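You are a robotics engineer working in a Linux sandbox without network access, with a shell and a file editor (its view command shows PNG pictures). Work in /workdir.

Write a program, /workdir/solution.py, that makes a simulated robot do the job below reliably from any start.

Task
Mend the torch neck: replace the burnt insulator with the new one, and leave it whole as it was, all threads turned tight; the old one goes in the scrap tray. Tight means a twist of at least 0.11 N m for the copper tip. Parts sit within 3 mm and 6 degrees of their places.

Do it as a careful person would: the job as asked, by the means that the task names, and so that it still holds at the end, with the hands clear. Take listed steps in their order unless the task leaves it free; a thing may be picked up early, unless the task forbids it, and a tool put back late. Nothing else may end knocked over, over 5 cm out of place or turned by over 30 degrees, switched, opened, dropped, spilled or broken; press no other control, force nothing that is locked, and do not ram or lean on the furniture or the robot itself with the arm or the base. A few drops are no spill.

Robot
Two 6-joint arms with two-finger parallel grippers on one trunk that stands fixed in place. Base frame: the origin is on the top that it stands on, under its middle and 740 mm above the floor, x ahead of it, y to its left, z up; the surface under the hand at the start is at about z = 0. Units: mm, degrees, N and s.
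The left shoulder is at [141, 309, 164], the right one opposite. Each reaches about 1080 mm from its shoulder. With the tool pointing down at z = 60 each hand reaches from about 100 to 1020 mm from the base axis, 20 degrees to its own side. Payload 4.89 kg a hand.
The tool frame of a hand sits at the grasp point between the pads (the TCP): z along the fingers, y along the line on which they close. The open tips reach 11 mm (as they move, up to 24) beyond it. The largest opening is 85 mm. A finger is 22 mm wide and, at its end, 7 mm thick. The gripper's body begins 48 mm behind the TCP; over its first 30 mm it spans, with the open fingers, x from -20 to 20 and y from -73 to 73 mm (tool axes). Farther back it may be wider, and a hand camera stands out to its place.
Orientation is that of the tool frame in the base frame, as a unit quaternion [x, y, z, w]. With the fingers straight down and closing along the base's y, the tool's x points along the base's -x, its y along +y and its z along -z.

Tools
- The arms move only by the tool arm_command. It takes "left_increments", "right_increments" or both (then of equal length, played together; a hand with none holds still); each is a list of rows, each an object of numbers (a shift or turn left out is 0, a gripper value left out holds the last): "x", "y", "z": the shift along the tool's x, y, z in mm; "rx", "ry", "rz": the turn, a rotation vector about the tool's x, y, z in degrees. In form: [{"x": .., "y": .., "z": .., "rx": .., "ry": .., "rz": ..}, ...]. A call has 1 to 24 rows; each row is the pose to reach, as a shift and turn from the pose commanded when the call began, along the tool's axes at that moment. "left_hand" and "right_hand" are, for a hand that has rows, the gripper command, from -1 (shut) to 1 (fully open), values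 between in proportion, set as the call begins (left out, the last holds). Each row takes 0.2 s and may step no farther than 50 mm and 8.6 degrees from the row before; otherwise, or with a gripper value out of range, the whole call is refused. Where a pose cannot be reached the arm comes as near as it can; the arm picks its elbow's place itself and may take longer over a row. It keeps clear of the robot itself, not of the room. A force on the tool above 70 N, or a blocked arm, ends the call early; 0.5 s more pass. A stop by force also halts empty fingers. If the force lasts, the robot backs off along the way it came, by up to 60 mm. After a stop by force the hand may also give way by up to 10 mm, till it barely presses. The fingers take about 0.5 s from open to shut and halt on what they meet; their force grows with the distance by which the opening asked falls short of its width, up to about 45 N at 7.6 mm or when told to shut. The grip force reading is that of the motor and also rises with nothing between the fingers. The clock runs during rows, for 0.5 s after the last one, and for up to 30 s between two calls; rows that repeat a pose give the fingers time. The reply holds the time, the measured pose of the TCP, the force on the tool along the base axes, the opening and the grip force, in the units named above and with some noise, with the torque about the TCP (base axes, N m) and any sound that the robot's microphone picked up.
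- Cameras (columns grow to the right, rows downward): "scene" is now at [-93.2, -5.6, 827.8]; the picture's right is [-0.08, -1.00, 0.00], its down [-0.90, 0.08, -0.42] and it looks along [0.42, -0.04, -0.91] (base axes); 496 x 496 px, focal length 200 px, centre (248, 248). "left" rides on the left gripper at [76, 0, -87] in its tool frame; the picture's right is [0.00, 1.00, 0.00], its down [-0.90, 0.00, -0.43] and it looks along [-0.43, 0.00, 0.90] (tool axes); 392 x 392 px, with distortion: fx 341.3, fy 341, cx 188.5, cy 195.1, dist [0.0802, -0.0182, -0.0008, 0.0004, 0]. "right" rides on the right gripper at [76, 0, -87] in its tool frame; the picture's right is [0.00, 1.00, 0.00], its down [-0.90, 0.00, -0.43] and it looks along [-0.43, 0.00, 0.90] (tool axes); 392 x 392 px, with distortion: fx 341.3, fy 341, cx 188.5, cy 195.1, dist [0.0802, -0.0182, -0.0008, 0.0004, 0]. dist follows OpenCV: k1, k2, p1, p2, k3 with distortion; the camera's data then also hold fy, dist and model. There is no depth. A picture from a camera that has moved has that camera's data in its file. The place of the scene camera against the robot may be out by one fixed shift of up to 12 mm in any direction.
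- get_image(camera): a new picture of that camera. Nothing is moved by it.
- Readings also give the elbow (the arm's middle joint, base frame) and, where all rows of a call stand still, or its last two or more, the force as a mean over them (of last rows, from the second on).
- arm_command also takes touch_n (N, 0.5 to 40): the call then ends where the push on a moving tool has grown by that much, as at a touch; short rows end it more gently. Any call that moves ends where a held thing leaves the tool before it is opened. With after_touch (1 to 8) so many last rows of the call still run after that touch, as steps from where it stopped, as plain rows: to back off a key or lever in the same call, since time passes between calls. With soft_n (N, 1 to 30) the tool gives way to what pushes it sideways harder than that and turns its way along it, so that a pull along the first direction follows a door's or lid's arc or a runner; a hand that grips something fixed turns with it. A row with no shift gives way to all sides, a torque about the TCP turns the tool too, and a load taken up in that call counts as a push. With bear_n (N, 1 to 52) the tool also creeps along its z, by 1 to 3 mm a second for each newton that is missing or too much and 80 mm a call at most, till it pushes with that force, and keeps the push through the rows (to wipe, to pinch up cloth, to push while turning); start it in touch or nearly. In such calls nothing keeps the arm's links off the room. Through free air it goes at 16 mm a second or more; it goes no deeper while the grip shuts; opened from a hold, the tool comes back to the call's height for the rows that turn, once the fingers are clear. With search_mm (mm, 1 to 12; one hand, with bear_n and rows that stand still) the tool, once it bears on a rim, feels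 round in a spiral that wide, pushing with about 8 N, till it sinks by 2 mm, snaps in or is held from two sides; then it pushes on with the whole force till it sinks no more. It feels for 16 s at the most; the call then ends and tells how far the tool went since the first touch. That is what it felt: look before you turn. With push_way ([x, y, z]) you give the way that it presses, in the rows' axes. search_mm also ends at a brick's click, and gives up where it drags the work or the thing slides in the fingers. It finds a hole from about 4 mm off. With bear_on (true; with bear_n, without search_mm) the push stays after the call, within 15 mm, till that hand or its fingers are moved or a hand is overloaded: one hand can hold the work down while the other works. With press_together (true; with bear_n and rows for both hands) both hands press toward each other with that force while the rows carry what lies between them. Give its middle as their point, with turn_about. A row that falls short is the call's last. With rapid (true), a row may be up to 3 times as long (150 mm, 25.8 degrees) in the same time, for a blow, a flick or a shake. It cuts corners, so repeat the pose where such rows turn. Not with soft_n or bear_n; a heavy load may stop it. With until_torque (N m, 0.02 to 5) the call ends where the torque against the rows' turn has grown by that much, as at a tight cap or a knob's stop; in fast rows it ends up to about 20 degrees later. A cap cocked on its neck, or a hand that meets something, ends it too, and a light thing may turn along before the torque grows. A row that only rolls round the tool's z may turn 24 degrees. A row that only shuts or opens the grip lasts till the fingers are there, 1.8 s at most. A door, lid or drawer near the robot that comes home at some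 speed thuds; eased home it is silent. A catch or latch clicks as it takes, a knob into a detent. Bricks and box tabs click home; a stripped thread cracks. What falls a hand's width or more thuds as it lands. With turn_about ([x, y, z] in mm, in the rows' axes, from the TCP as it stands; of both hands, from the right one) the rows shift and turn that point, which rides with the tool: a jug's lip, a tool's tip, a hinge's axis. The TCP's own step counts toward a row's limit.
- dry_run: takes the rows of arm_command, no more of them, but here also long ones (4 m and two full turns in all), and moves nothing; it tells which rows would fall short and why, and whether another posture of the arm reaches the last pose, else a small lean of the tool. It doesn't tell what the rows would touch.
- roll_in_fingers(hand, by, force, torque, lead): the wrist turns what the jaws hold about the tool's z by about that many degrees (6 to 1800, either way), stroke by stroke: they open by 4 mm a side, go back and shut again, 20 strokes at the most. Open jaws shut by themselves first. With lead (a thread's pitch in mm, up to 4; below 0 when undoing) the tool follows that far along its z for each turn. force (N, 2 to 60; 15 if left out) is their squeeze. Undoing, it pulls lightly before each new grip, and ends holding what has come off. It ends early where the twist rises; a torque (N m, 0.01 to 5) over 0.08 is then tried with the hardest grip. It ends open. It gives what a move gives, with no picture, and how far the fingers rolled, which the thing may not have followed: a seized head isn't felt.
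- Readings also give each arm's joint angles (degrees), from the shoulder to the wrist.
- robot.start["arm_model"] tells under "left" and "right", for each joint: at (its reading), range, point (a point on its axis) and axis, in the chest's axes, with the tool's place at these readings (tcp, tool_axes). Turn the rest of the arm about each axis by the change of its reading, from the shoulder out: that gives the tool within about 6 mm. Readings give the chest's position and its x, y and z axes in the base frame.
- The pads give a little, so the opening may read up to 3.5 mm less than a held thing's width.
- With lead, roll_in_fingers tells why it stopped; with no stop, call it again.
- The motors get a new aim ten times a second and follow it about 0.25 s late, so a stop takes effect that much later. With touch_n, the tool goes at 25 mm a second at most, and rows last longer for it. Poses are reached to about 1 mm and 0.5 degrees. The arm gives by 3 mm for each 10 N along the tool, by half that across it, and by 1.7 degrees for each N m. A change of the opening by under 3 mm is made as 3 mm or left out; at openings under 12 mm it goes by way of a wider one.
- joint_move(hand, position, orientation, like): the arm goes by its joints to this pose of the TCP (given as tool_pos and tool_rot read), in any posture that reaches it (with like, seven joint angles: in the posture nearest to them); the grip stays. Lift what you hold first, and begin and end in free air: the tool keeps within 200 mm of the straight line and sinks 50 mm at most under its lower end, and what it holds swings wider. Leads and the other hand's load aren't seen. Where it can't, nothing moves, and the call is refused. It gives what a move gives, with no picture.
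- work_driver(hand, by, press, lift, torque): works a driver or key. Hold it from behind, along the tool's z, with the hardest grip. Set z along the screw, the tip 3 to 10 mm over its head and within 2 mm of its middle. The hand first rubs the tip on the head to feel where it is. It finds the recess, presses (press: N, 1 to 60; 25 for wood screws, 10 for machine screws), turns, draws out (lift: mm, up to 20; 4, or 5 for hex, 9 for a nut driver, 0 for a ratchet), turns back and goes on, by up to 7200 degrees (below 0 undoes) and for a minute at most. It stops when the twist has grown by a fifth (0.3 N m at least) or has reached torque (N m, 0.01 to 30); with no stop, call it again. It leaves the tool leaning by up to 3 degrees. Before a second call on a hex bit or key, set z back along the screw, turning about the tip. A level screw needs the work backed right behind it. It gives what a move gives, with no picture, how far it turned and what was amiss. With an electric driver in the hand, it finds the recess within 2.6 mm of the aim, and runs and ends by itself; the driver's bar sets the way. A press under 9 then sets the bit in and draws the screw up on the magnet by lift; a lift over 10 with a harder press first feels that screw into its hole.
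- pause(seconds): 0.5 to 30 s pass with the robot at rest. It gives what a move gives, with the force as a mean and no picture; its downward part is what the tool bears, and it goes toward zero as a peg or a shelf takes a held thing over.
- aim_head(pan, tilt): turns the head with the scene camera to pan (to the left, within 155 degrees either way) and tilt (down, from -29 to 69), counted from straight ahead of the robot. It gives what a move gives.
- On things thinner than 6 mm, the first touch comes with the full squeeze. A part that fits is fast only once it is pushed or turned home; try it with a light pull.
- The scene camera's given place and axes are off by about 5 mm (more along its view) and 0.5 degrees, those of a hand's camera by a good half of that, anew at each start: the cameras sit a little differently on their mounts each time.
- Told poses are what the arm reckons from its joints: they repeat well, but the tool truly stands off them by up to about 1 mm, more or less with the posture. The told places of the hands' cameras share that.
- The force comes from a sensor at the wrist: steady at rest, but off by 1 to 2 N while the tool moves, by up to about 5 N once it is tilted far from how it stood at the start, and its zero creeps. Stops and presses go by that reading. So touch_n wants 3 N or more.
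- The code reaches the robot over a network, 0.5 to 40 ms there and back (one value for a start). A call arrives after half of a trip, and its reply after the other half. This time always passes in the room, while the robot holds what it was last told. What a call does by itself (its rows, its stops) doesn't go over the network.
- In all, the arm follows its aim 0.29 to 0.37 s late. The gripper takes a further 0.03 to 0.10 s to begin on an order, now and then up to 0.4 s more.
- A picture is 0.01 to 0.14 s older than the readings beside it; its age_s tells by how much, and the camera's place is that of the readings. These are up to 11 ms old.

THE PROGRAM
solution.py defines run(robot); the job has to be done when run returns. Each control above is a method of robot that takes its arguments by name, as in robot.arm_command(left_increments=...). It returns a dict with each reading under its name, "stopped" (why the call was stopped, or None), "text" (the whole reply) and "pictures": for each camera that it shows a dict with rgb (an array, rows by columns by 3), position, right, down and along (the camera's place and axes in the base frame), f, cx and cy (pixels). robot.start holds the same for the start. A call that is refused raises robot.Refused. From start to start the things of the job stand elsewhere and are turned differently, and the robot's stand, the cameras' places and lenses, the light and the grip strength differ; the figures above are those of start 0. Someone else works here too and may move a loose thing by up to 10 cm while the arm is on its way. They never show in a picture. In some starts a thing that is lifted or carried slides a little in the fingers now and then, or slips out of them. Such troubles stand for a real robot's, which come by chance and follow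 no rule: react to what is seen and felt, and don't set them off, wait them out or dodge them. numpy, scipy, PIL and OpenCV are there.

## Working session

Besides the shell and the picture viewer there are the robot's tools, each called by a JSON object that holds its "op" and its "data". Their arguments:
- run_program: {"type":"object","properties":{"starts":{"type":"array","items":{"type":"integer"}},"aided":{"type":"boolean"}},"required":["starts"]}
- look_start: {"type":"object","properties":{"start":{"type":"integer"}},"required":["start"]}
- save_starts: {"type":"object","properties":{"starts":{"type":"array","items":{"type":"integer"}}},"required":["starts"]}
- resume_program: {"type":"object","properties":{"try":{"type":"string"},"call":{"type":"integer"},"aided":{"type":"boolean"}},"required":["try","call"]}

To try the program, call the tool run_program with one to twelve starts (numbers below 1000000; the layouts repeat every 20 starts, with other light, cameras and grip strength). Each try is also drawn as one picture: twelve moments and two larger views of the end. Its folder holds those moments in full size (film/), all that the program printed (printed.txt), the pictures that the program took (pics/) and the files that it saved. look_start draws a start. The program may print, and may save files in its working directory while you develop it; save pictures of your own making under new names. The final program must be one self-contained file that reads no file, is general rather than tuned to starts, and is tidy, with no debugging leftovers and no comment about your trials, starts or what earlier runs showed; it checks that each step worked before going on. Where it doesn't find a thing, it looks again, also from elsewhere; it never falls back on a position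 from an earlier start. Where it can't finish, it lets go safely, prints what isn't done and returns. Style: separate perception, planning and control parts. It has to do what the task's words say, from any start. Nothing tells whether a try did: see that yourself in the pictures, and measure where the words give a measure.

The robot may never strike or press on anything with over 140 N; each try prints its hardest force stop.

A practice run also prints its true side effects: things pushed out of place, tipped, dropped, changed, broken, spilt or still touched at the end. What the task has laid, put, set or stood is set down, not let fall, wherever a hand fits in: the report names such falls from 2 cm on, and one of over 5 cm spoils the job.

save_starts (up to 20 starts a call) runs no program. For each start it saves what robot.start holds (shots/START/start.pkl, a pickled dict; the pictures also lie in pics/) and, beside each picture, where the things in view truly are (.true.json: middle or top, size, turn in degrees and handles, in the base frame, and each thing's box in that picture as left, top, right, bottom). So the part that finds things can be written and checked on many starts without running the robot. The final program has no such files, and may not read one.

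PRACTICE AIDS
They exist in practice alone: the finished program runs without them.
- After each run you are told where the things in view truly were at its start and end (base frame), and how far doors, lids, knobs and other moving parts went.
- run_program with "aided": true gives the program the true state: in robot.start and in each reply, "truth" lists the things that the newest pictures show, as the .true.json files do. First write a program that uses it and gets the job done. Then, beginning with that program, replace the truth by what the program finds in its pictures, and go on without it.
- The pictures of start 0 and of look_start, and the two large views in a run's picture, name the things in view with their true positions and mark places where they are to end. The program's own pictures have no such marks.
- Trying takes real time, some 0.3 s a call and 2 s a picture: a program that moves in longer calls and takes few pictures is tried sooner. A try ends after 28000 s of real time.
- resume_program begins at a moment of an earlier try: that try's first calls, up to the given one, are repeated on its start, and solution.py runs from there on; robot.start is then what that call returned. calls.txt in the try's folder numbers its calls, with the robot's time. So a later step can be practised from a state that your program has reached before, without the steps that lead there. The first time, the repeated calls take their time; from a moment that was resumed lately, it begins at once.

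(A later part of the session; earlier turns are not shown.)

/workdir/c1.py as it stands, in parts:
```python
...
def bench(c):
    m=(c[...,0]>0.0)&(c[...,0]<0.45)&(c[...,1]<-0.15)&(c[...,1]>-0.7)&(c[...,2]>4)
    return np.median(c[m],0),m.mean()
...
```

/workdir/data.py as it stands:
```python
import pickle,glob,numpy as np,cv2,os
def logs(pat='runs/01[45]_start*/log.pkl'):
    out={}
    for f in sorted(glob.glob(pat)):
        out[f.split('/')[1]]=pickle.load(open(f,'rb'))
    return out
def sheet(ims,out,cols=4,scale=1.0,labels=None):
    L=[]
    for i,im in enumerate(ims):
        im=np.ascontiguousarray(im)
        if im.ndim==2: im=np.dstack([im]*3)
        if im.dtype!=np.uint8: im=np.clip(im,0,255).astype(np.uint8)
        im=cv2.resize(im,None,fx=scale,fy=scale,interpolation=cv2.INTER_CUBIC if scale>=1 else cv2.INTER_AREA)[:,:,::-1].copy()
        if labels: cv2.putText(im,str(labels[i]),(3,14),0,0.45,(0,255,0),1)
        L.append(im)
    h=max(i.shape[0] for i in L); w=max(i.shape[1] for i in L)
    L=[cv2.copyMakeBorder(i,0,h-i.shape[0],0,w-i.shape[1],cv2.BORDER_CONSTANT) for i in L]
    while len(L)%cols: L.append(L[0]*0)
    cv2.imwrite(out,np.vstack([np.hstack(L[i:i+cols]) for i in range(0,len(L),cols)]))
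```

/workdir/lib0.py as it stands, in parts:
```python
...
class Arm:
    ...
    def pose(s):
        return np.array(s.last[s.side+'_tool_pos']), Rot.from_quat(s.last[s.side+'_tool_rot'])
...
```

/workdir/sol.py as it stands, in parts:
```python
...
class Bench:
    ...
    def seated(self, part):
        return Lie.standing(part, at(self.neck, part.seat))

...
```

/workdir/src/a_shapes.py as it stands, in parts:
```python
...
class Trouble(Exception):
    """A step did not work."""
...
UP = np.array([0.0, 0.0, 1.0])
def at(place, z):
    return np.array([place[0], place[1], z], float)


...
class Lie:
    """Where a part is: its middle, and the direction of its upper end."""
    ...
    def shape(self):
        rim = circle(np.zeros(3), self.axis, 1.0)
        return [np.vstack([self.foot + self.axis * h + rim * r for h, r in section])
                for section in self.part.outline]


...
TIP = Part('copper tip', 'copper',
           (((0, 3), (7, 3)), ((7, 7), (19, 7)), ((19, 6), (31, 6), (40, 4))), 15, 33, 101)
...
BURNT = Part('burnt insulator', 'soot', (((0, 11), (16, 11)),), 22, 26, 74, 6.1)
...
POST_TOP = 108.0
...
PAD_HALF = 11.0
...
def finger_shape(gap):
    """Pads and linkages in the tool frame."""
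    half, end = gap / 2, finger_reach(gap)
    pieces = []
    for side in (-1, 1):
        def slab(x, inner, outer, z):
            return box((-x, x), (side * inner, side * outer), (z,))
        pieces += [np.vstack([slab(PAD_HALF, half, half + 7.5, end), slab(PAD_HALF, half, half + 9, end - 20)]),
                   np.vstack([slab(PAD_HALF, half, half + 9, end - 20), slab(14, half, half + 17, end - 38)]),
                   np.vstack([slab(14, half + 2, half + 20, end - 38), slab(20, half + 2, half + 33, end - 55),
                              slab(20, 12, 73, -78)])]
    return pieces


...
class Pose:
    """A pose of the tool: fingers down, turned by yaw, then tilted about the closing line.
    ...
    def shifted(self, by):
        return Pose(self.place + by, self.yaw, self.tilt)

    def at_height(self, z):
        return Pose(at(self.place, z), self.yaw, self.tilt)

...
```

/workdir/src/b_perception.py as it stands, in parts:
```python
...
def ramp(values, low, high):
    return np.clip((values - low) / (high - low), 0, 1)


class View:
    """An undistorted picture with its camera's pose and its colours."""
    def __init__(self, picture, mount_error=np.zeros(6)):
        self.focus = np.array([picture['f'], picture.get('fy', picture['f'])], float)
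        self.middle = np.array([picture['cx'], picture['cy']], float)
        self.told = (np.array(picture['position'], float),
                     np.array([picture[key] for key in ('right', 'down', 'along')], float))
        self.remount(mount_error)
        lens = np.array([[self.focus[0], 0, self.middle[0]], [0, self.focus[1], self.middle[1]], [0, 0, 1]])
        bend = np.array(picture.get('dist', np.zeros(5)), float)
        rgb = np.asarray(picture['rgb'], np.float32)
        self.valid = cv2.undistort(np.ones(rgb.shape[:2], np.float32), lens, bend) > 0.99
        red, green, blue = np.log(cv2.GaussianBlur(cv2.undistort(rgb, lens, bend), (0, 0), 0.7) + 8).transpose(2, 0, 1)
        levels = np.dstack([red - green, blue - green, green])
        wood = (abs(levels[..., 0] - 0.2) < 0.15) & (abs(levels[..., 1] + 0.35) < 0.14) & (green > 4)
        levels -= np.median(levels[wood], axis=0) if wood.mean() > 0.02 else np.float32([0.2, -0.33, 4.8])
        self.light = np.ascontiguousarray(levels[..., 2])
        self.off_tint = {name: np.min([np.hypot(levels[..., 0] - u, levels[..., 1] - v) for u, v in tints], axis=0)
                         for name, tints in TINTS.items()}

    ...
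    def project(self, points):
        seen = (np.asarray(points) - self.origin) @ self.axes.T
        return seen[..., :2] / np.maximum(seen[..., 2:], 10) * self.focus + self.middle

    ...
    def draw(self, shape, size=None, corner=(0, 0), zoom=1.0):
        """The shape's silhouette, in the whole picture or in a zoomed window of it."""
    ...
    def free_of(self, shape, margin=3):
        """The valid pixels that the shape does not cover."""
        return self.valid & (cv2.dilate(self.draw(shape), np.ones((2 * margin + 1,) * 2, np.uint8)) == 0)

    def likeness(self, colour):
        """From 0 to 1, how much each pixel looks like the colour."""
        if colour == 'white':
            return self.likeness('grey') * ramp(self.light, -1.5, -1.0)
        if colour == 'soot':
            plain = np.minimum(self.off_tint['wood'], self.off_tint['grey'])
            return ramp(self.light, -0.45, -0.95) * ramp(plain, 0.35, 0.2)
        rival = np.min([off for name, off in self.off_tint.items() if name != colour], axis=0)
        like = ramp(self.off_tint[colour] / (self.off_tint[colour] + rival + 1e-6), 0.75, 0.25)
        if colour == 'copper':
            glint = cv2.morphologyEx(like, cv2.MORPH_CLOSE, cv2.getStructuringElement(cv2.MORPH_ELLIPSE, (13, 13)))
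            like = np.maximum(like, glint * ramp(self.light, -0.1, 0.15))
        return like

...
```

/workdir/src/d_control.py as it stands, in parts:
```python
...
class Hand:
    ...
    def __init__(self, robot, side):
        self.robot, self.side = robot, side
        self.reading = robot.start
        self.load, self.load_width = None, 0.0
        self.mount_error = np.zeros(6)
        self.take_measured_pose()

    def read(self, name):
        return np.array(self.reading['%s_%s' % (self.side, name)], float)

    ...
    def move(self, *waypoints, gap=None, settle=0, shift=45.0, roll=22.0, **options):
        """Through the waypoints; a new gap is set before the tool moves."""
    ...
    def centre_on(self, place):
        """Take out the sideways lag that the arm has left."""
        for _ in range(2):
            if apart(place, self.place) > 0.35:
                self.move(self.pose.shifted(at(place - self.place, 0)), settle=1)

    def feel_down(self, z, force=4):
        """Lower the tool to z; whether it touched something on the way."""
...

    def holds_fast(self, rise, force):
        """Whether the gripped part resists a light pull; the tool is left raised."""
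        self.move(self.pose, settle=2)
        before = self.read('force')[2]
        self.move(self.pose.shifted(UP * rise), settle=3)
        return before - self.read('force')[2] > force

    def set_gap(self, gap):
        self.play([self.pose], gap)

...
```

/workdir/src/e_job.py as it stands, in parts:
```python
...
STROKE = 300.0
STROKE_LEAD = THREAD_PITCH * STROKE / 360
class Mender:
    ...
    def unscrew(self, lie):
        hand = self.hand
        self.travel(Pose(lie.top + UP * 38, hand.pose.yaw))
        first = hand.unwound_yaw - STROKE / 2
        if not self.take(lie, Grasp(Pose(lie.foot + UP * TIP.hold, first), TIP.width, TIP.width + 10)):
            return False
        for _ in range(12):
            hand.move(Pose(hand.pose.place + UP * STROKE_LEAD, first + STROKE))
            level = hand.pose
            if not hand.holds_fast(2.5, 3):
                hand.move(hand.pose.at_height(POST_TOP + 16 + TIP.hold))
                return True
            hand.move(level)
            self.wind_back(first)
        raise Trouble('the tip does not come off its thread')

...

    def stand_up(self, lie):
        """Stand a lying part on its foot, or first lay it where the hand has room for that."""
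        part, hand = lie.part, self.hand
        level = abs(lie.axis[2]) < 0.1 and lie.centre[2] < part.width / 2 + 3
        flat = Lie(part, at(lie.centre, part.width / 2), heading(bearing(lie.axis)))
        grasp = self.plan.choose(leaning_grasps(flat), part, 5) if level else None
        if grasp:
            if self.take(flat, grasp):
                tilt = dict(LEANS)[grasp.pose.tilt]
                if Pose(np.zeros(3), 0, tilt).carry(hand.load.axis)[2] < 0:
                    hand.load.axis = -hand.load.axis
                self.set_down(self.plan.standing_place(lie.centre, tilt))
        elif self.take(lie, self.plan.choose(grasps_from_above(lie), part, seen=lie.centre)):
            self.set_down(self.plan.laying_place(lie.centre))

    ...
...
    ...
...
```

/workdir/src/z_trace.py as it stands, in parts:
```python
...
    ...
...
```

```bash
    # ---- putting parts down; each of these tells whether the part is seen where it belongs

    def hover(self, pose, rise=14):
        self.travel(pose.shifted(UP * rise))
        self.hand.centre_on(pose.place)

    def release(self, lie=None):
        """Open the fingers and rise till the camera sees the whole part."""
        hand = self.hand
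        lie = lie or hand.load_lie()
        hand.let_go()
        self.bench.lies[lie.part] = lie
        hand.move(hand.pose.at_height(np.vstack(lie.shape())[:, 2].max() + 46), settle=2)
        return lie

    def set_down(self, pose):
        self.hover(pose)
        self.hand.feel_down(pose.place[2] - 8)
        lie = self.hand.load_lie()
        lie.centre[2] = (lie.part.length if lie.upright else lie.part.width) / 2
        return self.release(Lie(lie.part, lie.centre, UP) if lie.upright else lie)

    def stays(self, lie):
        return find_again(self.hand.look(), lie, self.bench.lookalikes(lie.part)) is not None

    def park(self, part):
        return self.stays(self.set_down(self.plan.standing_place(self.bench.neck)))

    def put_in_rack(self, part):
        bench, hand = self.bench, self.hand
        for index, hole in enumerate(rack_holes(bench.rack)):
            pose = self.plan.placing(hole - UP * STUB)
            if pose:
                break
        else:
            raise Trouble('the rack is out of reach')
        for rise in (42, 70):
            self.travel(pose.shifted(UP * rise))
            spot = refine_rack(hand.look(), bench.rack)
            if spot is not None:
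                bench.rack = spot
                break
        foot = rack_holes(bench.rack)[index] - UP * STUB
        pose = pose_holding(hand.load, hand.load.foot, foot, pose.yaw)
        hand.move(pose.shifted(UP * (STUB + 10)), settle=2)
        hand.centre_on(pose.place)
        hand.feel_down(pose.place[2] - 6)
        if hand.place[2] > pose.place[2] + 2.5:
            hand.feel_for_hole()
        return self.stays(self.release(Lie.standing(part, foot)))

    def put_in_tray(self, part):
        bench, hand = self.bench, self.hand
        for _ in range(4):
            self.find_tray()
            drop = hand.load_lie().centre[2] - np.vstack(hand.load_lie().shape())[:, 2].min()
            ways = [Grasp(pose_holding(hand.load, hand.load.centre, at(bench.tray, TRAY_FLOOR + drop), yaw),
                          hand.gap, hand.gap + 20) for yaw in YAWS]
            grasp = self.plan.choose(ways, part)
            if grasp is None:
                raise Trouble('the scrap tray is out of reach')
            self.travel(grasp.pose.shifted(UP * 42))
            hand.feel_down(grasp.pose.place[2] - 8)
            red = hand.look()
            round_it = circle(at(hand.place, TRAY_FLOOR), UP, 24)
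            share = red.sample(red.likeness('red') * red.valid, round_it).sum() / max(1, red.sample(red.valid, round_it).sum())
            if hand.place[2] < grasp.pose.place[2] + 12 and share > 0.7:
                lie = hand.load_lie()
                self.release(Lie(part, at(lie.centre, TRAY_FLOOR + drop), lie.axis))
                return self.scrap_in_tray()
        raise Trouble('the scrap tray does not stay in its place')

    def scrap_in_tray(self):
        bench = self.bench
        view = self.find_tray()
        lie = find_part([view], BURNT, bench.lookalikes(BURNT), bench.floor_at, (bench.tray, 80))
        if lie:
            bench.lies[BURNT] = lie
        return lie is not None and bench.in_tray(lie.centre, 5)

    def check_tray(self):
        if not self.scrap_in_tray() and not self.bench.in_tray(self.sight(BURNT).centre, 5):
            self.bring(BURNT, self.put_in_tray)

    def over_neck(self, z, yaws=YAWS):
        """Bring the upright load's foot over the neck's axis, a little above z."""
        pose = self.plan.placing(at(self.bench.neck, z), yaws=yaws, least=-10)
        if pose is None:
            raise Trouble('the neck is out of reach')
        self.hover(pose)

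    def foot_height(self):
        return self.hand.load_lie().foot[2]

    def lower_on_neck(self, part, top, depth):
        """Lower the load from the level top till its foot is below depth, feeling for the way in at rims."""
        hand = self.hand
        for _ in range(3):
            self.over_neck(top)
            for _ in range(3):
                hand.feel_down(hand.place[2] + part.seat - 6 - self.foot_height(), 5)
                if self.foot_height() < depth:
                    return
                hand.feel_for_hole()
                if self.foot_height() < depth:
                    return
            hand.move(hand.pose.shifted(UP * (top + 14 - self.foot_height())))
        raise Trouble('the %s does not go onto the neck' % part.name)

    def slide_on(self, part):
        self.lower_on_neck(part, POST_TOP, part.seat + 8)
        self.hand.feel_down(self.hand.place[2] + part.seat - 6 - self.foot_height())
        self.release(self.bench.seated(part))
        lie = find_on_neck(self.hand.look(), part, self.bench.neck, [])
        if lie is None:
            del self.bench.lies[part]
        return lie is not None and lie.foot[2] < part.seat + 3

    def screw_in(self, part):
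        hand = self.hand
        self.over_neck(POST_TOP)
        first = hand.unwound_yaw + STROKE / 2
        for attempt in range(4):
            pose = pose_holding(hand.load, hand.load.foot, at(self.bench.neck, POST_TOP), first)
            hand.move(Pose(hand.pose.place, first), pose.shifted(UP * 14), settle=2)
            hand.centre_on(pose.place)
            hand.feel_down(pose.place[2] - 6)
            if attempt:
                hand.feel_for_hole()
            hand.move(hand.pose.shifted(-0.8 * UP))
            hand.move(Pose(hand.pose.place - UP * STROKE_LEAD, first - STROKE))
            hand.move(hand.pose.shifted(0.8 * UP))
            level = hand.pose
            if hand.holds_fast(2.5, 3):
                hand.move(level)
                break
            hand.move(hand.pose.shifted(UP * 12))
        else:
            raise Trouble('the tip does not catch its thread')
        self.run_down(first)
        self.release(self.bench.seated(part))
        return True

    def run_down(self, first):
        """Turn the tip down its thread, stroke by stroke, till it is tight."""
        hand, home = self.hand, TIP.seat + TIP.hold
        hand.move(Pose(hand.pose.place, hand.pose.yaw))
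        for stroke in range(1, 12):
            z = max(home, home + 6.5 - stroke * STROKE_LEAD)
            load, hand.load = hand.load, None
            hand.move(Pose(at(self.bench.neck, z), hand.pose.yaw), Pose(at(self.bench.neck, z), first), gap=TIP.width + 9)
            hand.centre_on(at(self.bench.neck, z))
            hand.load = load
            hand.set_gap(0)
            stopped = hand.move(Pose(at(hand.pose.place, max(home, z - STROKE_LEAD)), first - STROKE), until_torque=0.16)
            if stopped and stroke >= 4:
                return
        raise Trouble('the tip does not come tight')

    def push_on(self, part):
        hand, bench = self.hand, self.bench
        self.lower_on_neck(part, TIP.seat + TIP.length, part.seat + 13)
        hand.feel_down(hand.place[2] + part.seat - 10 - self.foot_height(), 22)
        level = hand.pose
        fast = hand.holds_fast(1.5, 2)
        hand.move(level)
        self.release(bench.seated(part))
        height = mouth_height(hand.look(), bench.neck)
        if height is None:
            del bench.lies[part]
            return False
        bench.lies[part] = Lie.standing(part, at(bench.neck, height - part.length))
        return fast and abs(height - part.seat - part.length) < 2.5

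    def hands_clear(self):
        """Set down what is still held, and raise the open hand."""
        hand = self.hand
        try:
            if hand.load:
                if apart(hand.place, self.bench.neck) > 8 or self.foot_height() > POST_TOP + 2:
                    self.set_down(self.plan.standing_place(hand.place))
                else:
                    self.release()
        except (Trouble, self.robot.Refused):
            load, hand.load = hand.load, None
            if load:
                hand.feel_down(10)
                hand.let_go()
        hand.move(hand.pose.at_height(max(300, hand.place[2])))


def run(robot):
    mender = Mender(robot)
    steps = mender.steps()
    for index, (name, step) in enumerate(steps):
        try:
            step()
        except (Trouble, robot.Refused) as trouble:
            print('Stopped at %s: %s.' % (name, trouble))
            print('Not done: %s.' % '; '.join(left for left, _ in steps[index:]))
            break
    else:
        print('The neck is mended and the burnt insulator lies in the scrap tray.')
    try:
        mender.hands_clear()
    except (Trouble, robot.Refused) as trouble:
        print('The hand could not be raised: %s.' % trouble)
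E
sed -i 's/from itertools import combinations, product/from itertools import chain, combinations, product/' src/a_shapes.py
cat > src/z_trace.py <<'E'


# ---- practice harness (not part of the final program)
import pickle as _pk, time as _tm, traceback as _tb
np.set_printoptions(precision=1, suppress=True)
_run = run
_T = []; _LOG = []; _S = dict(depth=0, robot=None, hand=None, truth={})
def _fmt(x):
    if isinstance(x, Lie): return '<%s %s %s>' % (x.part.name.split()[-1] if x.part is not BURNT else 'burnt', x.centre, 'up' if x.upright else 'lying %.0f slope %.0f' % (bearing(x.axis), np.degrees(np.arcsin(x.axis[2]))))
    if isinstance(x, Pose): return '<%s y%.0f t%.0f>' % (x.place, x.yaw, x.tilt)
    if isinstance(x, Grasp): return 'G%s w%.0f g%.0f' % (_fmt(x.pose), x.width, x.gap)
    if isinstance(x, Part): return x.name
    if isinstance(x, (float, np.floating)): return '%.2f' % x
    if isinstance(x, np.ndarray): return str(x)
    if isinstance(x, (bool, np.bool_, int, type(None))): return str(x)
    if isinstance(x, str): return x[:90]
    if isinstance(x, tuple) and len(x) < 3: return '(' + ','.join(map(_fmt, x)) + ')'
    return '.'
def _note(s): _T.append('%6.1f %s%s' % (_S['hand'].reading['time'] if _S['hand'] else 0, ' ' * _S['depth'], s))
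def _wrap(f, name, after=None, enter=True):
    def g(*a, **k):
        args = ','.join(x for x in map(_fmt, a) if x != '.')
        if enter: _note('%s(%s)' % (name, args))
        _S['depth'] += 1; t = _tm.process_time()
        try: r = f(*a, **k)
        finally: _S['depth'] -= 1
        t = _tm.process_time() - t
        if r is not None or not enter: _note('%s%s -> %s %s%s' % (name, '' if enter else '(%s)' % args, _fmt(r), after(r, *a) if after else '', ' cpu %.1f' % t if t > 1 and not enter else ''))
        return r
    return g
def _state(r, h, *a): return 'at %s F %s Tz %.2f gap %.1f' % (h.place, h.read('force'), h.read('wrist_torque')[2], h.gap)
def _err(r, *a):
    t = r is not None and _S['truth'].get(r.part.name)
    return 'err %s tilt %s yaw %s' % (r.centre - t['centre'], t['tilt'], t['yaw']) if t else ''
for _n in 'bring take unscrew lift_off stand_up sight search set_down park put_in_rack put_in_tray slide_on screw_in run_down push_on scrap_in_tray hands_clear tighten'.split():
    if hasattr(Mender, _n): setattr(Mender, _n, _wrap(getattr(Mender, _n), _n))
for _n in 'feel_down feel_for_hole holds_fast grip'.split(): setattr(Hand, _n, _wrap(getattr(Hand, _n), _n, _state, False))
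for _n in 'standing_place laying_place'.split(): setattr(Planner, _n, _wrap(getattr(Planner, _n), _n, None, False))
for _n in 'find_part find_again find_on_neck'.split(): globals()[_n] = _wrap(globals()[_n], _n, _err, False)
for _n in 'find_block find_rack refine_rack calibrate mouth_height find_stand find_stand_turn'.split(): globals()[_n] = _wrap(globals()[_n], _n, None, False)
_look = Hand.look
def _lk(h):
    v = _look(h); _LOG[-1].update(pos=h.place, rot=h.rotation.as_quat(), gap=h.gap, err=h.mount_error, time=h.reading['time']); _note('look #%d %s' % (len(_LOG) - 1, _fmt(h.pose))); return v
Hand.look = _lk
_play = Hand.play
def _pl(h, poses, gap=None, **o):
    if h.side == 'right': _S['hand'] = h
    _hook(h, poses, gap, o)
    try: return _play(h, poses, gap, **o)
    finally:
        ex = [l for l in h.reading['text'].split('\n') if not l.startswith(('left', 'right', 'chest', 'head', 'time', 'truth')) and 'changed by as much' not in l]
        if ex or 'until_torque' in o: _note('!! %s %s Tz %.2f' % (' | '.join(ex)[:200], _fmt(h.pose), h.read('wrist_torque')[2]))
Hand.play = _pl
def _hook(h, poses, gap, o): pass
class _Robot:
    def __init__(s, r): s._r = r
    def __getattr__(s, n): return getattr(s._r, n)
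    def get_image(s, camera):
        g = s._r.get_image(camera=camera); T = {t['name']: t for t in g.get('truth', [])}; _S['truth'] = T
        _LOG.append(dict(tag=camera, pic=g['pictures'][camera], truth=T)); return g
def run(robot):
    t0 = _tm.time(); _S['robot'] = robot
    try: _main(_Robot(robot))
    except Exception: _T.append(_tb.format_exc()); print(_tb.format_exc()[-900:])
    finally:
        open('trace.txt', 'w').write('\n'.join(_T) + '\n'); _pk.dump(_LOG, open('log.pkl', 'wb'))
        print('real %.0f sim %.0f' % (_tm.time() - t0, _S['hand'].reading['time'] if _S['hand'] else 0))
_main = _run
E
cat > build.sh <<'E'
#!/bin/sh
# build.sh [harness files]
cd /workdir; cat src/a_*.py src/b_*.py src/c_*.py src/d_*.py src/e_*.py > sol.py; cat sol.py "$@" > solution.py; python3 -c "import solution" && wc -l sol.py
E
chmod +x build.sh; ./build.sh src/z_trace.py
```

```text
1417 sol.py
```

{"op": "run_program", "data": {"starts": [2], "aided": true}}

```text
start 2: the program ran to its end; ended at 252 s after 208 calls; force stops 0; side effects: none; picture: runs/016_start2/film.png
truly, at the start (base frame, mm): copper nozzle middle [255.0, 95.0, 109.0], turned -90.0 degrees; neck scrap top [190.0, -78.0, 4.0], turned 9.0 degrees; leaflet middle [509.0, 390.0, 133.0], turned -99.0 degrees; ball valve lever middle [476.0, -348.0, 48.0], turned to 0.0 degrees (shut 90.0, open 0.0)
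truly, at the end (base frame, mm): new insulator middle [155.0, 42.0, 8.0], turned 93.0 degrees; gas diffuser middle [299.0, -20.0, 9.0], turned -90.0 degrees; copper nozzle middle [254.0, 205.0, 35.0], turned -90.0 degrees; burnt insulator middle [190.0, -79.0, 12.0], turned -105.0 degrees; neck scrap top [190.0, -78.0, 4.0], turned 9.0 degrees; leaflet middle [509.0, 390.0, 133.0], turned -99.0 degrees
truly, parts that move: ball valve lever turns from 90 (shut) to 0 (open) degrees: 0 at the start, 0 to 0 on the way, 0 at the end
Stopped at scrapping the burnt insulator: the burnt insulator was not found.
Not done: scrapping the burnt insulator; fitting the new insulator; fitting the diffuser; screwing the tip in tight; pushing the nozzle on; checking the scrap tray.
real 213 sim 252
```

```bash
cd /workdir; wc -l src/*; cut -c1-200 runs/016_start2/trace.txt | head -130
```

```text
  208 src/a_shapes.py
  339 src/b_perception.py
  239 src/c_planning.py
  154 src/d_control.py
  477 src/e_job.py
   68 src/z_trace.py
 1485 total
   5.9 find_stand() -> [253.   91.4] 
  11.0 look #1 <[253.   91.4 290. ] y0 t0>
  14.0 look #2 <[254.5  96.1 190. ] y90 t0>
  17.3 look #3 <[254.5  96.1 190. ] y-90 t0>
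  19.8 look #4 <[254.5  96.1 190. ] y0 t0>
  19.8 calibrate() -> ([ 0.1 -0.6  1.5  0.2  0.2  0.1],[255.1  95.4]) 
  19.8 find_stand_turn([255.1  95.4]) -> 0.02 
  23.5 look #5 <[255.1 -74.6 380. ] y0 t0>
  26.1 look #6 <[255.1 225.4 380. ] y0 t0>
  28.5 look #7 <[425.1  35.4 380. ] y0 t0>
  28.5 find_block(white,60,(8000,400000),0.50,([255.1  95.4],550)) -> [512.5 392.2 260.7] 
  28.5 find_block(red,14,(2000,25000),0.70) -> [189.8 -77.6   8.8] 
  28.5 find_rack() -> [351.2 286.1  90. ] 
  28.5 find_part(new insulator) -> <insulator [156.6  43.3   8. ] up> 
  28.5 bring(copper nozzle)
  28.5  lift_off(<nozzle [255.1  95.4 109. ] up>)
  28.5   take(<nozzle [255.1  95.4 109. ] up>,G<[255.1  95.4 118. ] y0 t0> w28 g48)
  36.5    feel_down(118.00,5) -> False at [255.3  95.3 117.6] F [-0.2  0.   0.1] Tz 0.02 gap 47.9
  37.7    grip(<nozzle [255.1  95.4 109. ] up>,28) -> True at [255.3  95.3 117.9] F [-0.1 -0.4  1.2] Tz -0.05 gap 28.0
  37.7   take -> True 
  39.1   !! heard: pop <[255.1  95.4 142. ] y0 t0> Tz -0.01
  40.2  lift_off -> True 
  40.2  park(copper nozzle)
  40.2   standing_place([255.1  95.4]) -> <[255.2 205.   43.9] y0 t0> 
  40.2   set_down(<[255.2 205.   43.9] y0 t0>)
  46.5    feel_down(35.90) -> True at [254.6 205.   43.9] F [0.1 0.2 0.7] Tz -0.02 gap 28.0
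  48.7   set_down -> <nozzle [254.4 205.   35. ] up> 
  48.7   look #8 <[254.6 205.  116. ] y0 t0>
  48.7   find_again(<nozzle [254.4 205.   35. ] up>) -> <nozzle [253.7 204.7  35. ] up> err [-0.3 -0.3  0. ] tilt 0 yaw -90.0
  48.7  park -> True 
  48.7 bring(copper tip)
  48.7  unscrew(<tip [255.1  95.4 121. ] up>)
  50.9   take(<tip [255.1  95.4 121. ] up>,G<[255.1  95.4 134. ] y-95 t0> w15 g25)
  56.0    feel_down(134.00,5) -> False at [255.4  95.5 134. ] F [0.1 0.2 0.3] Tz 0.01 gap 25.2
  58.1    grip(<tip [255.1  95.4 121. ] up>,15) -> True at [255.2  95.4 134.1] F [ 2.2 -0.4  0. ] Tz -0.01 gap 14.7
  58.1   take -> True 
  64.4   holds_fast(2.50,3) -> True at [255.3  95.3 135.2] F [ 0.3  0.6 -5.9] Tz -0.01 gap 14.7
  76.4   holds_fast(2.50,3) -> True at [255.3  95.2 136.2] F [ 0.5  0.7 -6.7] Tz 0.02 gap 14.7
  88.4   holds_fast(2.50,3) -> True at [255.2  95.3 136.9] F [ 0.2  0.4 -6.4] Tz 0.01 gap 14.7
 100.5   holds_fast(2.50,3) -> True at [255.2  95.2 138.1] F [ 0.3  0.5 -6.4] Tz 0.00 gap 14.7
 112.5   holds_fast(2.50,3) -> True at [255.3  95.2 139. ] F [ 0.1  0.3 -9.8] Tz 0.03 gap 14.7
 124.5   holds_fast(2.50,3) -> True at [255.   95.2 139.7] F [ 0.2  0.4 -9.5] Tz 0.01 gap 14.7
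 136.4   holds_fast(2.50,3) -> False at [254.9  95.3 143. ] F [-0.2  0.  -0.5] Tz -0.01 gap 14.7
 137.3  unscrew -> True 
 137.3  put_in_rack(copper tip)
 141.9   look #9 <[351.2 286.   80.1] y90 t0>
 141.9   refine_rack([351.2 286.1  90. ]) -> [350.  284.8  90. ] 
 147.0   feel_down(32.10) -> True at [350.4 284.8  37.7] F [-0.1  0.1  0.4] Tz 0.02 gap 14.7
 149.9   look #10 <[350.4 284.8  91. ] y90 t0>
 149.9   find_again(<tip [350.  284.8  25. ] up>) -> <tip [349.6 284.8  25. ] up> err [-0.4 -0.2  0. ] tilt 0 yaw 95.0
 149.9  put_in_rack -> True 
 149.9 bring(gas diffuser)
 149.9  lift_off(<diffuser [255.1  95.4  99. ] up>)
 149.9   take(<diffuser [255.1  95.4  99. ] up>,G<[255.1  95.4 116. ] y90 t0> w19 g39)
 154.8    feel_down(116.00,5) -> False at [255.5  95.6 115.8] F [-0.3  0.4  0.4] Tz 0.02 gap 39.2
 157.9    grip(<diffuser [255.1  95.4  99. ] up>,19) -> True at [255.2  95.8 115.8] F [ 0.  -0.1  0.3] Tz 0.01 gap 18.9
 157.9   take -> True 
 160.2  lift_off -> True 
 160.2  park(gas diffuser)
 160.2   standing_place([255.1  95.4]) -> <[300.  -19.6  25.8] y90 t0> 
 160.2   set_down(<[300.  -19.6  25.8] y90 t0>)
 166.2    feel_down(17.80) -> True at [299.8 -19.4  25.4] F [0.1 0.4 1.4] Tz 0.02 gap 18.9
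 168.9   set_down -> <diffuser [299.8 -19.8   9. ] up> 
 168.9   look #11 <[299.8 -19.4  64. ] y90 t0>
 168.9   find_again(<diffuser [299.8 -19.8   9. ] up>) -> <diffuser [299.3 -20.2   9. ] up> err [ 0.3 -0.2  0. ] tilt 0 yaw -90.0
 168.9  park -> True 
 168.9 bring(burnt insulator)
 168.9  lift_off(<burnt [255.1  95.4  82. ] up>)
 168.9   take(<burnt [255.1  95.4  82. ] up>,G<[255.1  95.4 100. ] y90 t0> w22 g42)
 173.6    feel_down(100.00,5) -> False at [255.   95.2  99.9] F [-0.4  0.1  0.3] Tz 0.00 gap 42.3
 174.7    grip(<burnt [255.1  95.4  82. ] up>,22) -> True at [255.   95.2 100. ] F [-0.3 -0.1  0.4] Tz 0.00 gap 22.0
 174.7   take -> True 
 176.9  lift_off -> True 
 176.9  put_in_tray(burnt insulator)
 179.3   look #12 <[189.8 -67.6 230. ] y90 t0>
 179.3   find_block(red,14,(2000,25000),0.70) -> [190.5 -77.4   9.3] 
 184.3   feel_down(22.02) -> True at [190.7 -77.5  28.3] F [-0.1 -0.4  1.3] Tz 0.02 gap 21.3
 184.3   look #13 <[190.7 -77.5  28.3] y90 t0>
 187.0   scrap_in_tray()
 189.1    look #14 <[190.5 -67.4 230. ] y90 t0>
 189.1    find_block(red,14,(2000,25000),0.70) -> [190.4 -77.7   9.3] 
 189.1    find_part(burnt insulator,([190.4 -77.7   9.3],80)) -> None 
 189.1   scrap_in_tray -> False 
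 189.1  put_in_tray -> False 
 189.1  sight(burnt insulator)
 189.1   search(burnt insulator,[190.8 -77.3  12. ])
 189.1   search -> . 
 191.5   look #15 <[190.7 -77.3  66. ] y90 t0>
 191.5   find_part(burnt insulator,([190.8 -77.3  12. ],130)) -> None 
 195.2   look #16 <[190.8 -77.3 250. ] y0 t0>
 195.2   find_on_neck(burnt insulator,[255.1  95.4]) -> None 
 195.2   find_part(burnt insulator) -> None 
 198.4   look #17 <[190.8 -77.3 250. ] y180 t0>
 198.4   find_on_neck(burnt insulator,[255.1  95.4]) -> None 
 198.4   find_part(burnt insulator) -> None 
 205.5   look #18 <[255.1 -74.6 380. ] y0 t0>
 205.5   find_on_neck(burnt insulator,[255.1  95.4]) -> None 
 205.5   find_part(burnt insulator) -> None 
 208.2   look #19 <[255.1 225.4 380. ] y0 t0>
 208.2   find_on_neck(burnt insulator,[255.1  95.4]) -> None 
 208.2   find_part(burnt insulator) -> None 
 210.6   look #20 <[425.1  35.4 380. ] y0 t0>
 210.6   find_on_neck(burnt insulator,[255.1  95.4]) -> None 
 210.6   find_part(burnt insulator) -> None 
 212.8   look #21 <[ 425.1 -164.6  380. ] y0 t0>
 212.8   find_on_neck(burnt insulator,[255.1  95.4]) -> None 
 212.8   find_part(burnt insulator) -> None 
 219.4   look #22 <[255.1  95.4 380. ] y180 t0>
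 219.4   find_on_neck(burnt insulator,[255.1  95.4]) -> None 
 219.4   find_part(burnt insulator) -> <burnt [190.6 -79.7  15. ] lying 143 slope 0> err [ 0.6 -0.7  3. ] tilt 0 yaw -105.0
 223.4   look #23 <[190.6 -79.7 100. ] y180 t0>
 225.8   look #24 <[190.6 -79.7 100. ] y75 t0>
 225.8   find_part(burnt insulator,([190.6 -79.7  15. ],130)) -> None 
 230.2   look #25 <[315.1 255.4 380. ] y90 t0>
 230.2   find_on_neck(burnt insulator,[255.1  95.4]) -> None 
 230.2   find_part(burnt insulator) -> None 
 236.7   look #26 <[315.1 -64.6 380. ] y-90 t0>
 236.7   find_on_neck(burnt insulator,[255.1  95.4]) -> None 
 236.7   find_part(burnt insulator) -> None 
 240.4   look #27 <[455.1 245.4 380. ] y0 t0>
 240.4   find_on_neck(burnt insulator,[255.1  95.4]) -> None 
 240.4   find_part(burnt insulator) -> None 
 244.0   look #28 <[295.1  35.4 380. ] y90 t0>
 244.0   find_on_neck(burnt insulator,[255.1  95.4]) -> None 
 244.0   find_part(burnt insulator) -> None 
 250.6   look #29 <[295.1 155.4 380. ] y-90 t0>
 250.6   find_on_neck(burnt insulator,[255.1  95.4]) -> None 
 250.6   find_part(burnt insulator) -> None 
 250.6 hands_clear()
```

```bash
cd /workdir; cat > dbg.py <<'E'
from data import *; from sol import *
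np.set_printoptions(precision=2,suppress=True)
def load(run): return pickle.load(open(glob.glob(f'runs/{run}/log.pkl')[0],'rb'))
def mk(e,err=None):
    v=View(e['pic'],e.get('err',np.zeros(6)) if err is None else err)
    if 'pos' in e:
        R=Rotation.from_quat(e['rot']); v.valid=v.free_of([R.apply(p)+e['pos'] for p in finger_shape(e['gap'])])
    v.rgb=cv2.undistort(e['pic']['rgb'],np.array([[v.focus[0],0,v.middle[0]],[0,v.focus[1],v.middle[1]],[0,0,1]]),np.array(e['pic'].get('dist',np.zeros(5)),float))
    return v
def over(v,shapes,col=(0,255,0)):
    im=v.rgb.copy()
    for s in shapes:
        for p in map(v.in_front,s):
            if len(p): cv2.polylines(im,[cv2.convexHull(np.int32(v.project(p)*16))],True,col,1,cv2.LINE_AA,shift=4)
    return im
def grey(x): return np.dstack([np.clip(x,0,1)*255]*3).astype(np.uint8)
if __name__=='__main__':
    import sys
    l=load(sys.argv[1]); idx=list(map(int,sys.argv[2].split(','))); V=[mk(l[i]) for i in idx]
    ims=[v.rgb for v in V]; lab=list(idx)
    for c in sys.argv[3:]: ims+=[grey(v.likeness(c)*(0.4+0.6*v.valid)) for v in V]; lab+=[c]*len(V)
    sheet(ims,'my/a.png',min(4,len(V)),1,lab)
E
python3 dbg.py 016_start2 13,14,15,23 soot; python3 -c "
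from dbg import *
l=load('016_start2')
for i in (13,14,15,23,24):
    v=mk(l[i]); C=np.array(l[i]['truth']['burnt insulator']['centre'])
    m=cv2.erode(v.draw(Lie(BURNT,C,UP).shape()),np.ones((5,5)))>0
    f=np.log(cv2.GaussianBlur(v.rgb.astype(np.float32),(0,0),0.7)+8)
    print(i,np.percentile((f[...,0]-f[...,1])[m]-.14,[5,50,95]),np.percentile((f[...,2]-f[...,1])[m]+.3,[5,50,95]),np.percentile(v.light[m],[5,50,95]),np.median(v.rgb[m],0))
    m=(v.likeness('red')>.9); print('   red',np.percentile((f[...,0]-f[...,1])[m]-.14,[1,5,50,95]),np.percentile(v.light[m],[1,5,50,95]),np.percentile(v.rgb[...,0][m],[1,5,50,95]))
"
```

```text
13 [-0.02  0.04  0.14] [0.1  0.14 0.19] [-1.92 -1.12 -0.75] [37. 29. 24.]
   red [0.54 0.56 0.75 1.12] [-2.02 -1.63 -0.8  -0.46] [ 42.  66. 113. 161.]
14 [0.03 0.09 0.28] [0.08 0.12 0.24] [-1.43 -0.68 -0.49] [78. 61. 49.]
   red [0.52 0.55 0.65 1.08] [-1.57 -1.26 -0.58 -0.41] [ 71.  96. 154. 183.]
15 [0.   0.07 0.23] [0.07 0.11 0.18] [-2.14 -0.81 -0.5 ] [57. 45. 36.]
   red [0.54 0.57 0.72 1.13] [-1.78 -1.41 -0.69 -0.42] [ 51.  79. 132. 170.]
23 [0.03 0.1  0.42] [-0.01  0.09  0.22] [-2.59 -0.79 -0.57] [67.5 52.  41. ]
   red [0.5  0.51 0.59 1.11] [-1.97 -1.57 -0.53 -0.33] [ 54.  77. 150. 187.]
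24 [0.   0.08 0.33] [0.06 0.11 0.18] [-1.79 -0.7  -0.47] [66. 52. 42.]
   red [0.54 0.58 0.69 1.12] [-1.7  -1.36 -0.66 -0.41] [ 51.  82. 136. 171.]
```

View /workdir/my/a.png

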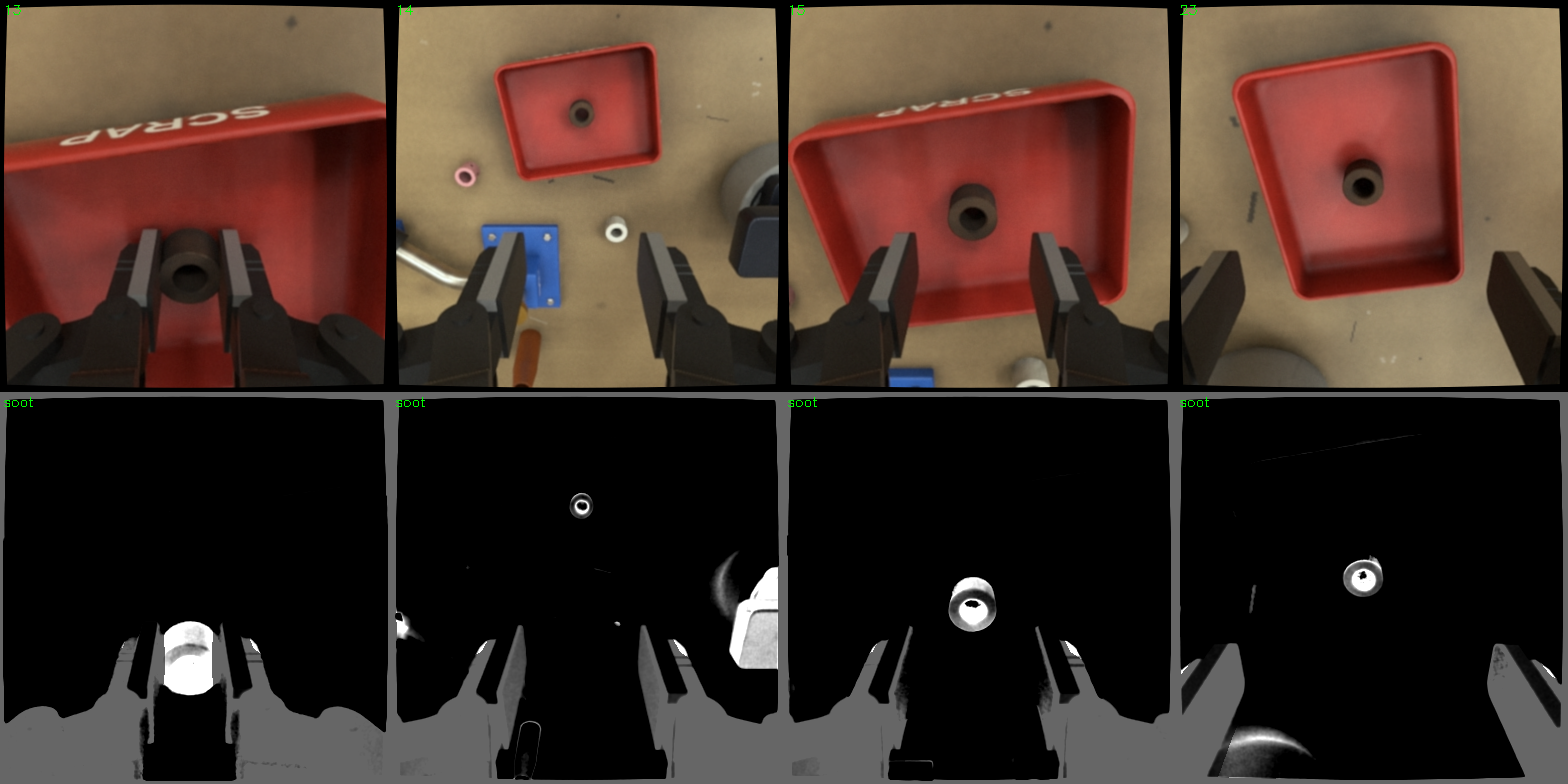

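```bash
cd /workdir; cat > ed.py <<'E'
def sub(f,*pairs):
    p='/workdir/src/'+f; s=open(p).read()
    for a,b in zip(pairs[::2],pairs[1::2]):
        assert s.count(a)==1,(s.count(a),a)
        s=s.replace(a,b)
    open(p,'w').write(s)
def between(f,a,b,new):
    p='/workdir/src/'+f; s=open(p).read()
    i=s.index(a); j=s.index(b,i+1) if b else len(s)
    open(p,'w').write(s[:i]+new+s[j:])
E
python3 - <<'E'
from ed import *
sub('a_shapes.py',"slab(PAD_HALF, half, half + 7.5, end), slab(PAD_HALF, half, half + 9, end - 20)]),","slab(PAD_HALF, half, half + 7.5, end), slab(PAD_HALF, half, half + 9, end - 15)]),",
"np.vstack([slab(PAD_HALF, half, half + 9, end - 20), slab(14, half, half + 17, end - 38)]),","np.vstack([slab(PAD_HALF, half, half + 12, end - 15), slab(14, half, half + 19, end - 38)]),")
sub('b_perception.py',"""            plain = np.minimum(self.off_tint['wood'], self.off_tint['grey'])
            return ramp(self.light, -0.45, -0.95) * ramp(plain, 0.35, 0.2)
""","""            plain = ramp(np.hypot(self.tint[..., 0] - 0.05, self.tint[..., 1] - 0.13), 0.4, 0.2)
            return plain * ramp(self.light, -0.1, -0.3) * ramp(4 * self.tint.sum(axis=2) - self.light, 0.65, 1.05)
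""","        self.light = np.ascontiguousarray(levels[..., 2])\n","        self.tint, self.light = levels[..., :2], np.ascontiguousarray(levels[..., 2])\n")
between('d_control.py',"    def holds_fast(","    def set_gap(",'''    def holds_fast(self, *before, rise=2.5, force=3.0, gap=None):
        """After the given waypoints: whether the gripped part resists a light pull. The tool is left raised."""
        self.move(*before, (before or [self.pose])[-1].shifted(UP * rise), gap=gap, settle=3)
        return self.free_force - self.read('force')[2] > force

''')
sub('d_control.py',"""                self.move(self.pose.shifted(at(place - self.place, 0)), settle=1)
""","""                self.move(self.pose.shifted(at(place - self.place, 0)), settle=1)
        self.free_force = self.read('force')[2]
""","        self.mount_error = np.zeros(6)\n","        self.mount_error = np.zeros(6)\n        self.free_force = 0.0\n",
'"""Take out the sideways lag that the arm has left."""','"""Take out the sideways lag that the arm has left, and note the force that it reads in free air."""')
between('e_job.py',"        for _ in range(12):\n            hand.move(Pose(hand.pose.place + UP * STROKE_LEAD","    def stand_up(",'''        place = hand.pose.place
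        for _ in range(12):
            place = place + UP * STROKE_LEAD
            if not hand.holds_fast(Pose(place, first + STROKE), gap=0):
                hand.move(hand.pose.at_height(POST_TOP + 16 + TIP.hold))
                return True
            self.wind_back(Pose(place, first))
        raise Trouble('the tip does not come off its thread')

    def wind_back(self, pose):
        """Let go of the tip on its thread and turn the open hand back for the next stroke."""
        hand = self.hand
        load, hand.load = hand.load, None
        hand.move(Pose(pose.place, hand.pose.yaw), pose, gap=TIP.width + 9, settle=1)
        hand.load = load

''')
between('e_job.py',"            hand.move(hand.pose.shifted(-0.8 * UP))","    def push_on(",'''            pressed = hand.pose.shifted(-0.8 * UP)
            if hand.holds_fast(pressed, Pose(pressed.place - UP * STROKE_LEAD, first - STROKE), rise=3.3):
                break
            hand.move(hand.pose.shifted(UP * 12))
        else:
            raise Trouble('the tip does not catch its thread')
        self.run_down(first)
        self.release(self.bench.seated(part))
        return True

    def run_down(self, first):
        """Turn the tip down its thread, stroke by stroke, till it is tight."""
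        hand, home = self.hand, TIP.seat + TIP.hold
        for stroke in range(1, 12):
            place = at(self.bench.neck, max(home, home + 6.5 - stroke * STROKE_LEAD))
            self.wind_back(Pose(place, first))
            if stroke == 1:
                hand.centre_on(place)
                lead = at(hand.pose.place - place, 0)
            end = Pose(at(place + lead, max(home, place[2] - STROKE_LEAD)), first - STROKE)
            stopped = hand.move(end, gap=0, until_torque=0.16)
            if stopped and stroke >= 4:
                return self.tighten()
        raise Trouble('the tip does not come tight')

    def tighten(self):
        pass

''')
sub('e_job.py',"fast = hand.holds_fast(1.5, 2)","fast = hand.holds_fast(rise=1.5, force=2)")
E
cat > src/y_exp.py <<'E'
def _tighten(self):
    h=self.hand
    def rep(t):
        g=_S['robot'].get_image(camera='right'); T={x['name']:x for x in g['truth']}
        _note('EXP %s yaw %.1f Tz %.3f tipyaw %s stop %s'%(t,h.pose.yaw,h.read('wrist_torque')[2],T['copper tip']['yaw'],_fmt(h.reading['stopped'])))
    rep('after stop')
    h.move(h.pose,settle=3); rep('still')
    self.wind_back(Pose(h.pose.place,h.unwound_yaw+30)); h.move(h.pose,settle=3); rep('open'); h.move(h.pose,gap=0,settle=3); rep('shut')
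    for k in range(8):
        h.move(Pose(h.pose.place,h.pose.yaw-4),roll=2,settle=2); rep('step')
    h.move(h.pose,settle=5); rep('still')
    h.move(Pose(h.pose.place,h.pose.yaw-30),roll=3); rep('slow30')
    h.move(Pose(h.pose.place,h.pose.yaw-30),roll=10); rep('mid30')
Mender.tighten=_tighten
E
./build.sh src/z_trace.py src/y_exp.py;  python3 dbg.py 016_start2 13,14,15,23 soot
```

```text
1413 sol.py
```

{"op": "run_program", "data": {"starts": [2,12,0], "aided": true}}

```text
start 2: the program ran to its end; ended at 349 s after 331 calls; force stops 0; side effects: none; picture: runs/017_start2/film.png
truly, at the start (base frame, mm): copper nozzle middle [255.0, 95.0, 109.0], turned -90.0 degrees; neck scrap top [190.0, -78.0, 4.0], turned 9.0 degrees; leaflet middle [509.0, 390.0, 133.0], turned -99.0 degrees; ball valve lever middle [476.0, -348.0, 48.0], turned to 0.0 degrees (shut 90.0, open 0.0)
truly, at the end (base frame, mm): copper nozzle middle [255.0, 205.0, 35.0], turned -89.0 degrees; neck scrap top [190.0, -78.0, 4.0], turned 9.0 degrees; ball valve lever middle [476.0, -348.0, 48.0], turned to 0.0 degrees (shut 90.0, open 0.0); ball valve middle [470.0, -335.0, 22.0], turned -65.0 degrees
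truly, parts that move: ball valve lever turns from 90 (shut) to 0 (open) degrees: 0 at the start, 0 to 0 on the way, 0 at the end
the copper tip slipped out of the fingers
Stopped at fitting the new insulator: the new insulator was not found.
Not done: fitting the new insulator; fitting the diffuser; screwing the tip in tight; pushing the nozzle on; checking the scrap tray.
real 396 sim 349

start 12: the program ran to its end; ended at 71 s after 57 calls; force stops 0; side effects: none; picture: runs/017_start12/film.png
truly, at the start (base frame, mm): copper nozzle middle [255.0, 45.0, 109.0], turned -90.0 degrees; neck scrap top [329.0, -92.0, 4.0], turned -42.0 degrees; leaflet middle [600.0, 236.0, 133.0], turned -94.0 degrees; ball valve lever middle [476.0, -399.0, 48.0], turned to 0.0 degrees (shut 90.0, open 0.0); ball valve middle [470.0, -385.0, 22.0], turned -65.0 degrees; scrap tray middle [329.0, -92.0, 14.0], turned -42.0 degrees
truly, at the end (base frame, mm): new insulator middle [126.0, 8.0, 8.0], turned 146.0 degrees; gas diffuser middle [255.0, 45.0, 99.0], turned -90.0 degrees; copper tip middle [255.0, 45.0, 121.0], turned -90.0 degrees; copper nozzle middle [345.0, 100.0, 35.0], turned -90.0 degrees; burnt insulator middle [255.0, 45.0, 82.0], turned -90.0 degrees; neck scrap top [329.0, -92.0, 4.0], turned -42.0 degrees; scrap tray middle [329.0, -92.0, 14.0], turned -42.0 degrees; leaflet middle [600.0, 236.0, 133.0], turned -94.0 degrees
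truly, parts that move: ball valve lever turns from 90 (shut) to 0 (open) degrees: 0 at the start, 0 to 0 on the way, 0 at the end
Stopped at unscrewing the tip: there is no free way for the hand.
Not done: unscrewing the tip; taking off the diffuser; scrapping the burnt insulator; fitting the new insulator; fitting the diffuser; screwing the tip in tight; pushing the nozzle on; checking the scrap tray.
real 92 sim 71

start 0: the program ran to its end; ended at 60 s after 49 calls; force stops 0; side effects: none; picture: runs/017_start0/film.png
truly, at the start (base frame, mm): copper nozzle middle [155.0, 145.0, 109.0], turned -90.0 degrees; neck scrap top [172.0, -90.0, 4.0], turned 168.0 degrees; leaflet middle [507.0, 315.0, 133.0], turned -92.0 degrees
truly, at the end (base frame, mm): gas diffuser middle [155.0, 145.0, 99.0], turned -90.0 degrees; copper tip middle [155.0, 145.0, 121.0], turned -90.0 degrees; copper nozzle middle [150.0, 40.0, 35.0], turned 60.0 degrees; burnt insulator middle [155.0, 145.0, 82.0], turned -90.0 degrees; neck scrap top [172.0, -90.0, 4.0], turned 168.0 degrees; scrap tray middle [172.0, -90.0, 14.0], turned 168.0 degrees; leaflet middle [507.0, 315.0, 133.0], turned -92.0 degrees
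truly, parts that move: ball valve lever turns from 90 (shut) to 0 (open) degrees: 0 at the start, 0 to 0 on the way, 0 at the end
Stopped at unscrewing the tip: there is no free way for the hand.
Not done: unscrewing the tip; taking off the diffuser; scrapping the burnt insulator; fitting the new insulator; fitting the diffuser; screwing the tip in tight; pushing the nozzle on; checking the scrap tray.
real 79 sim 60
```

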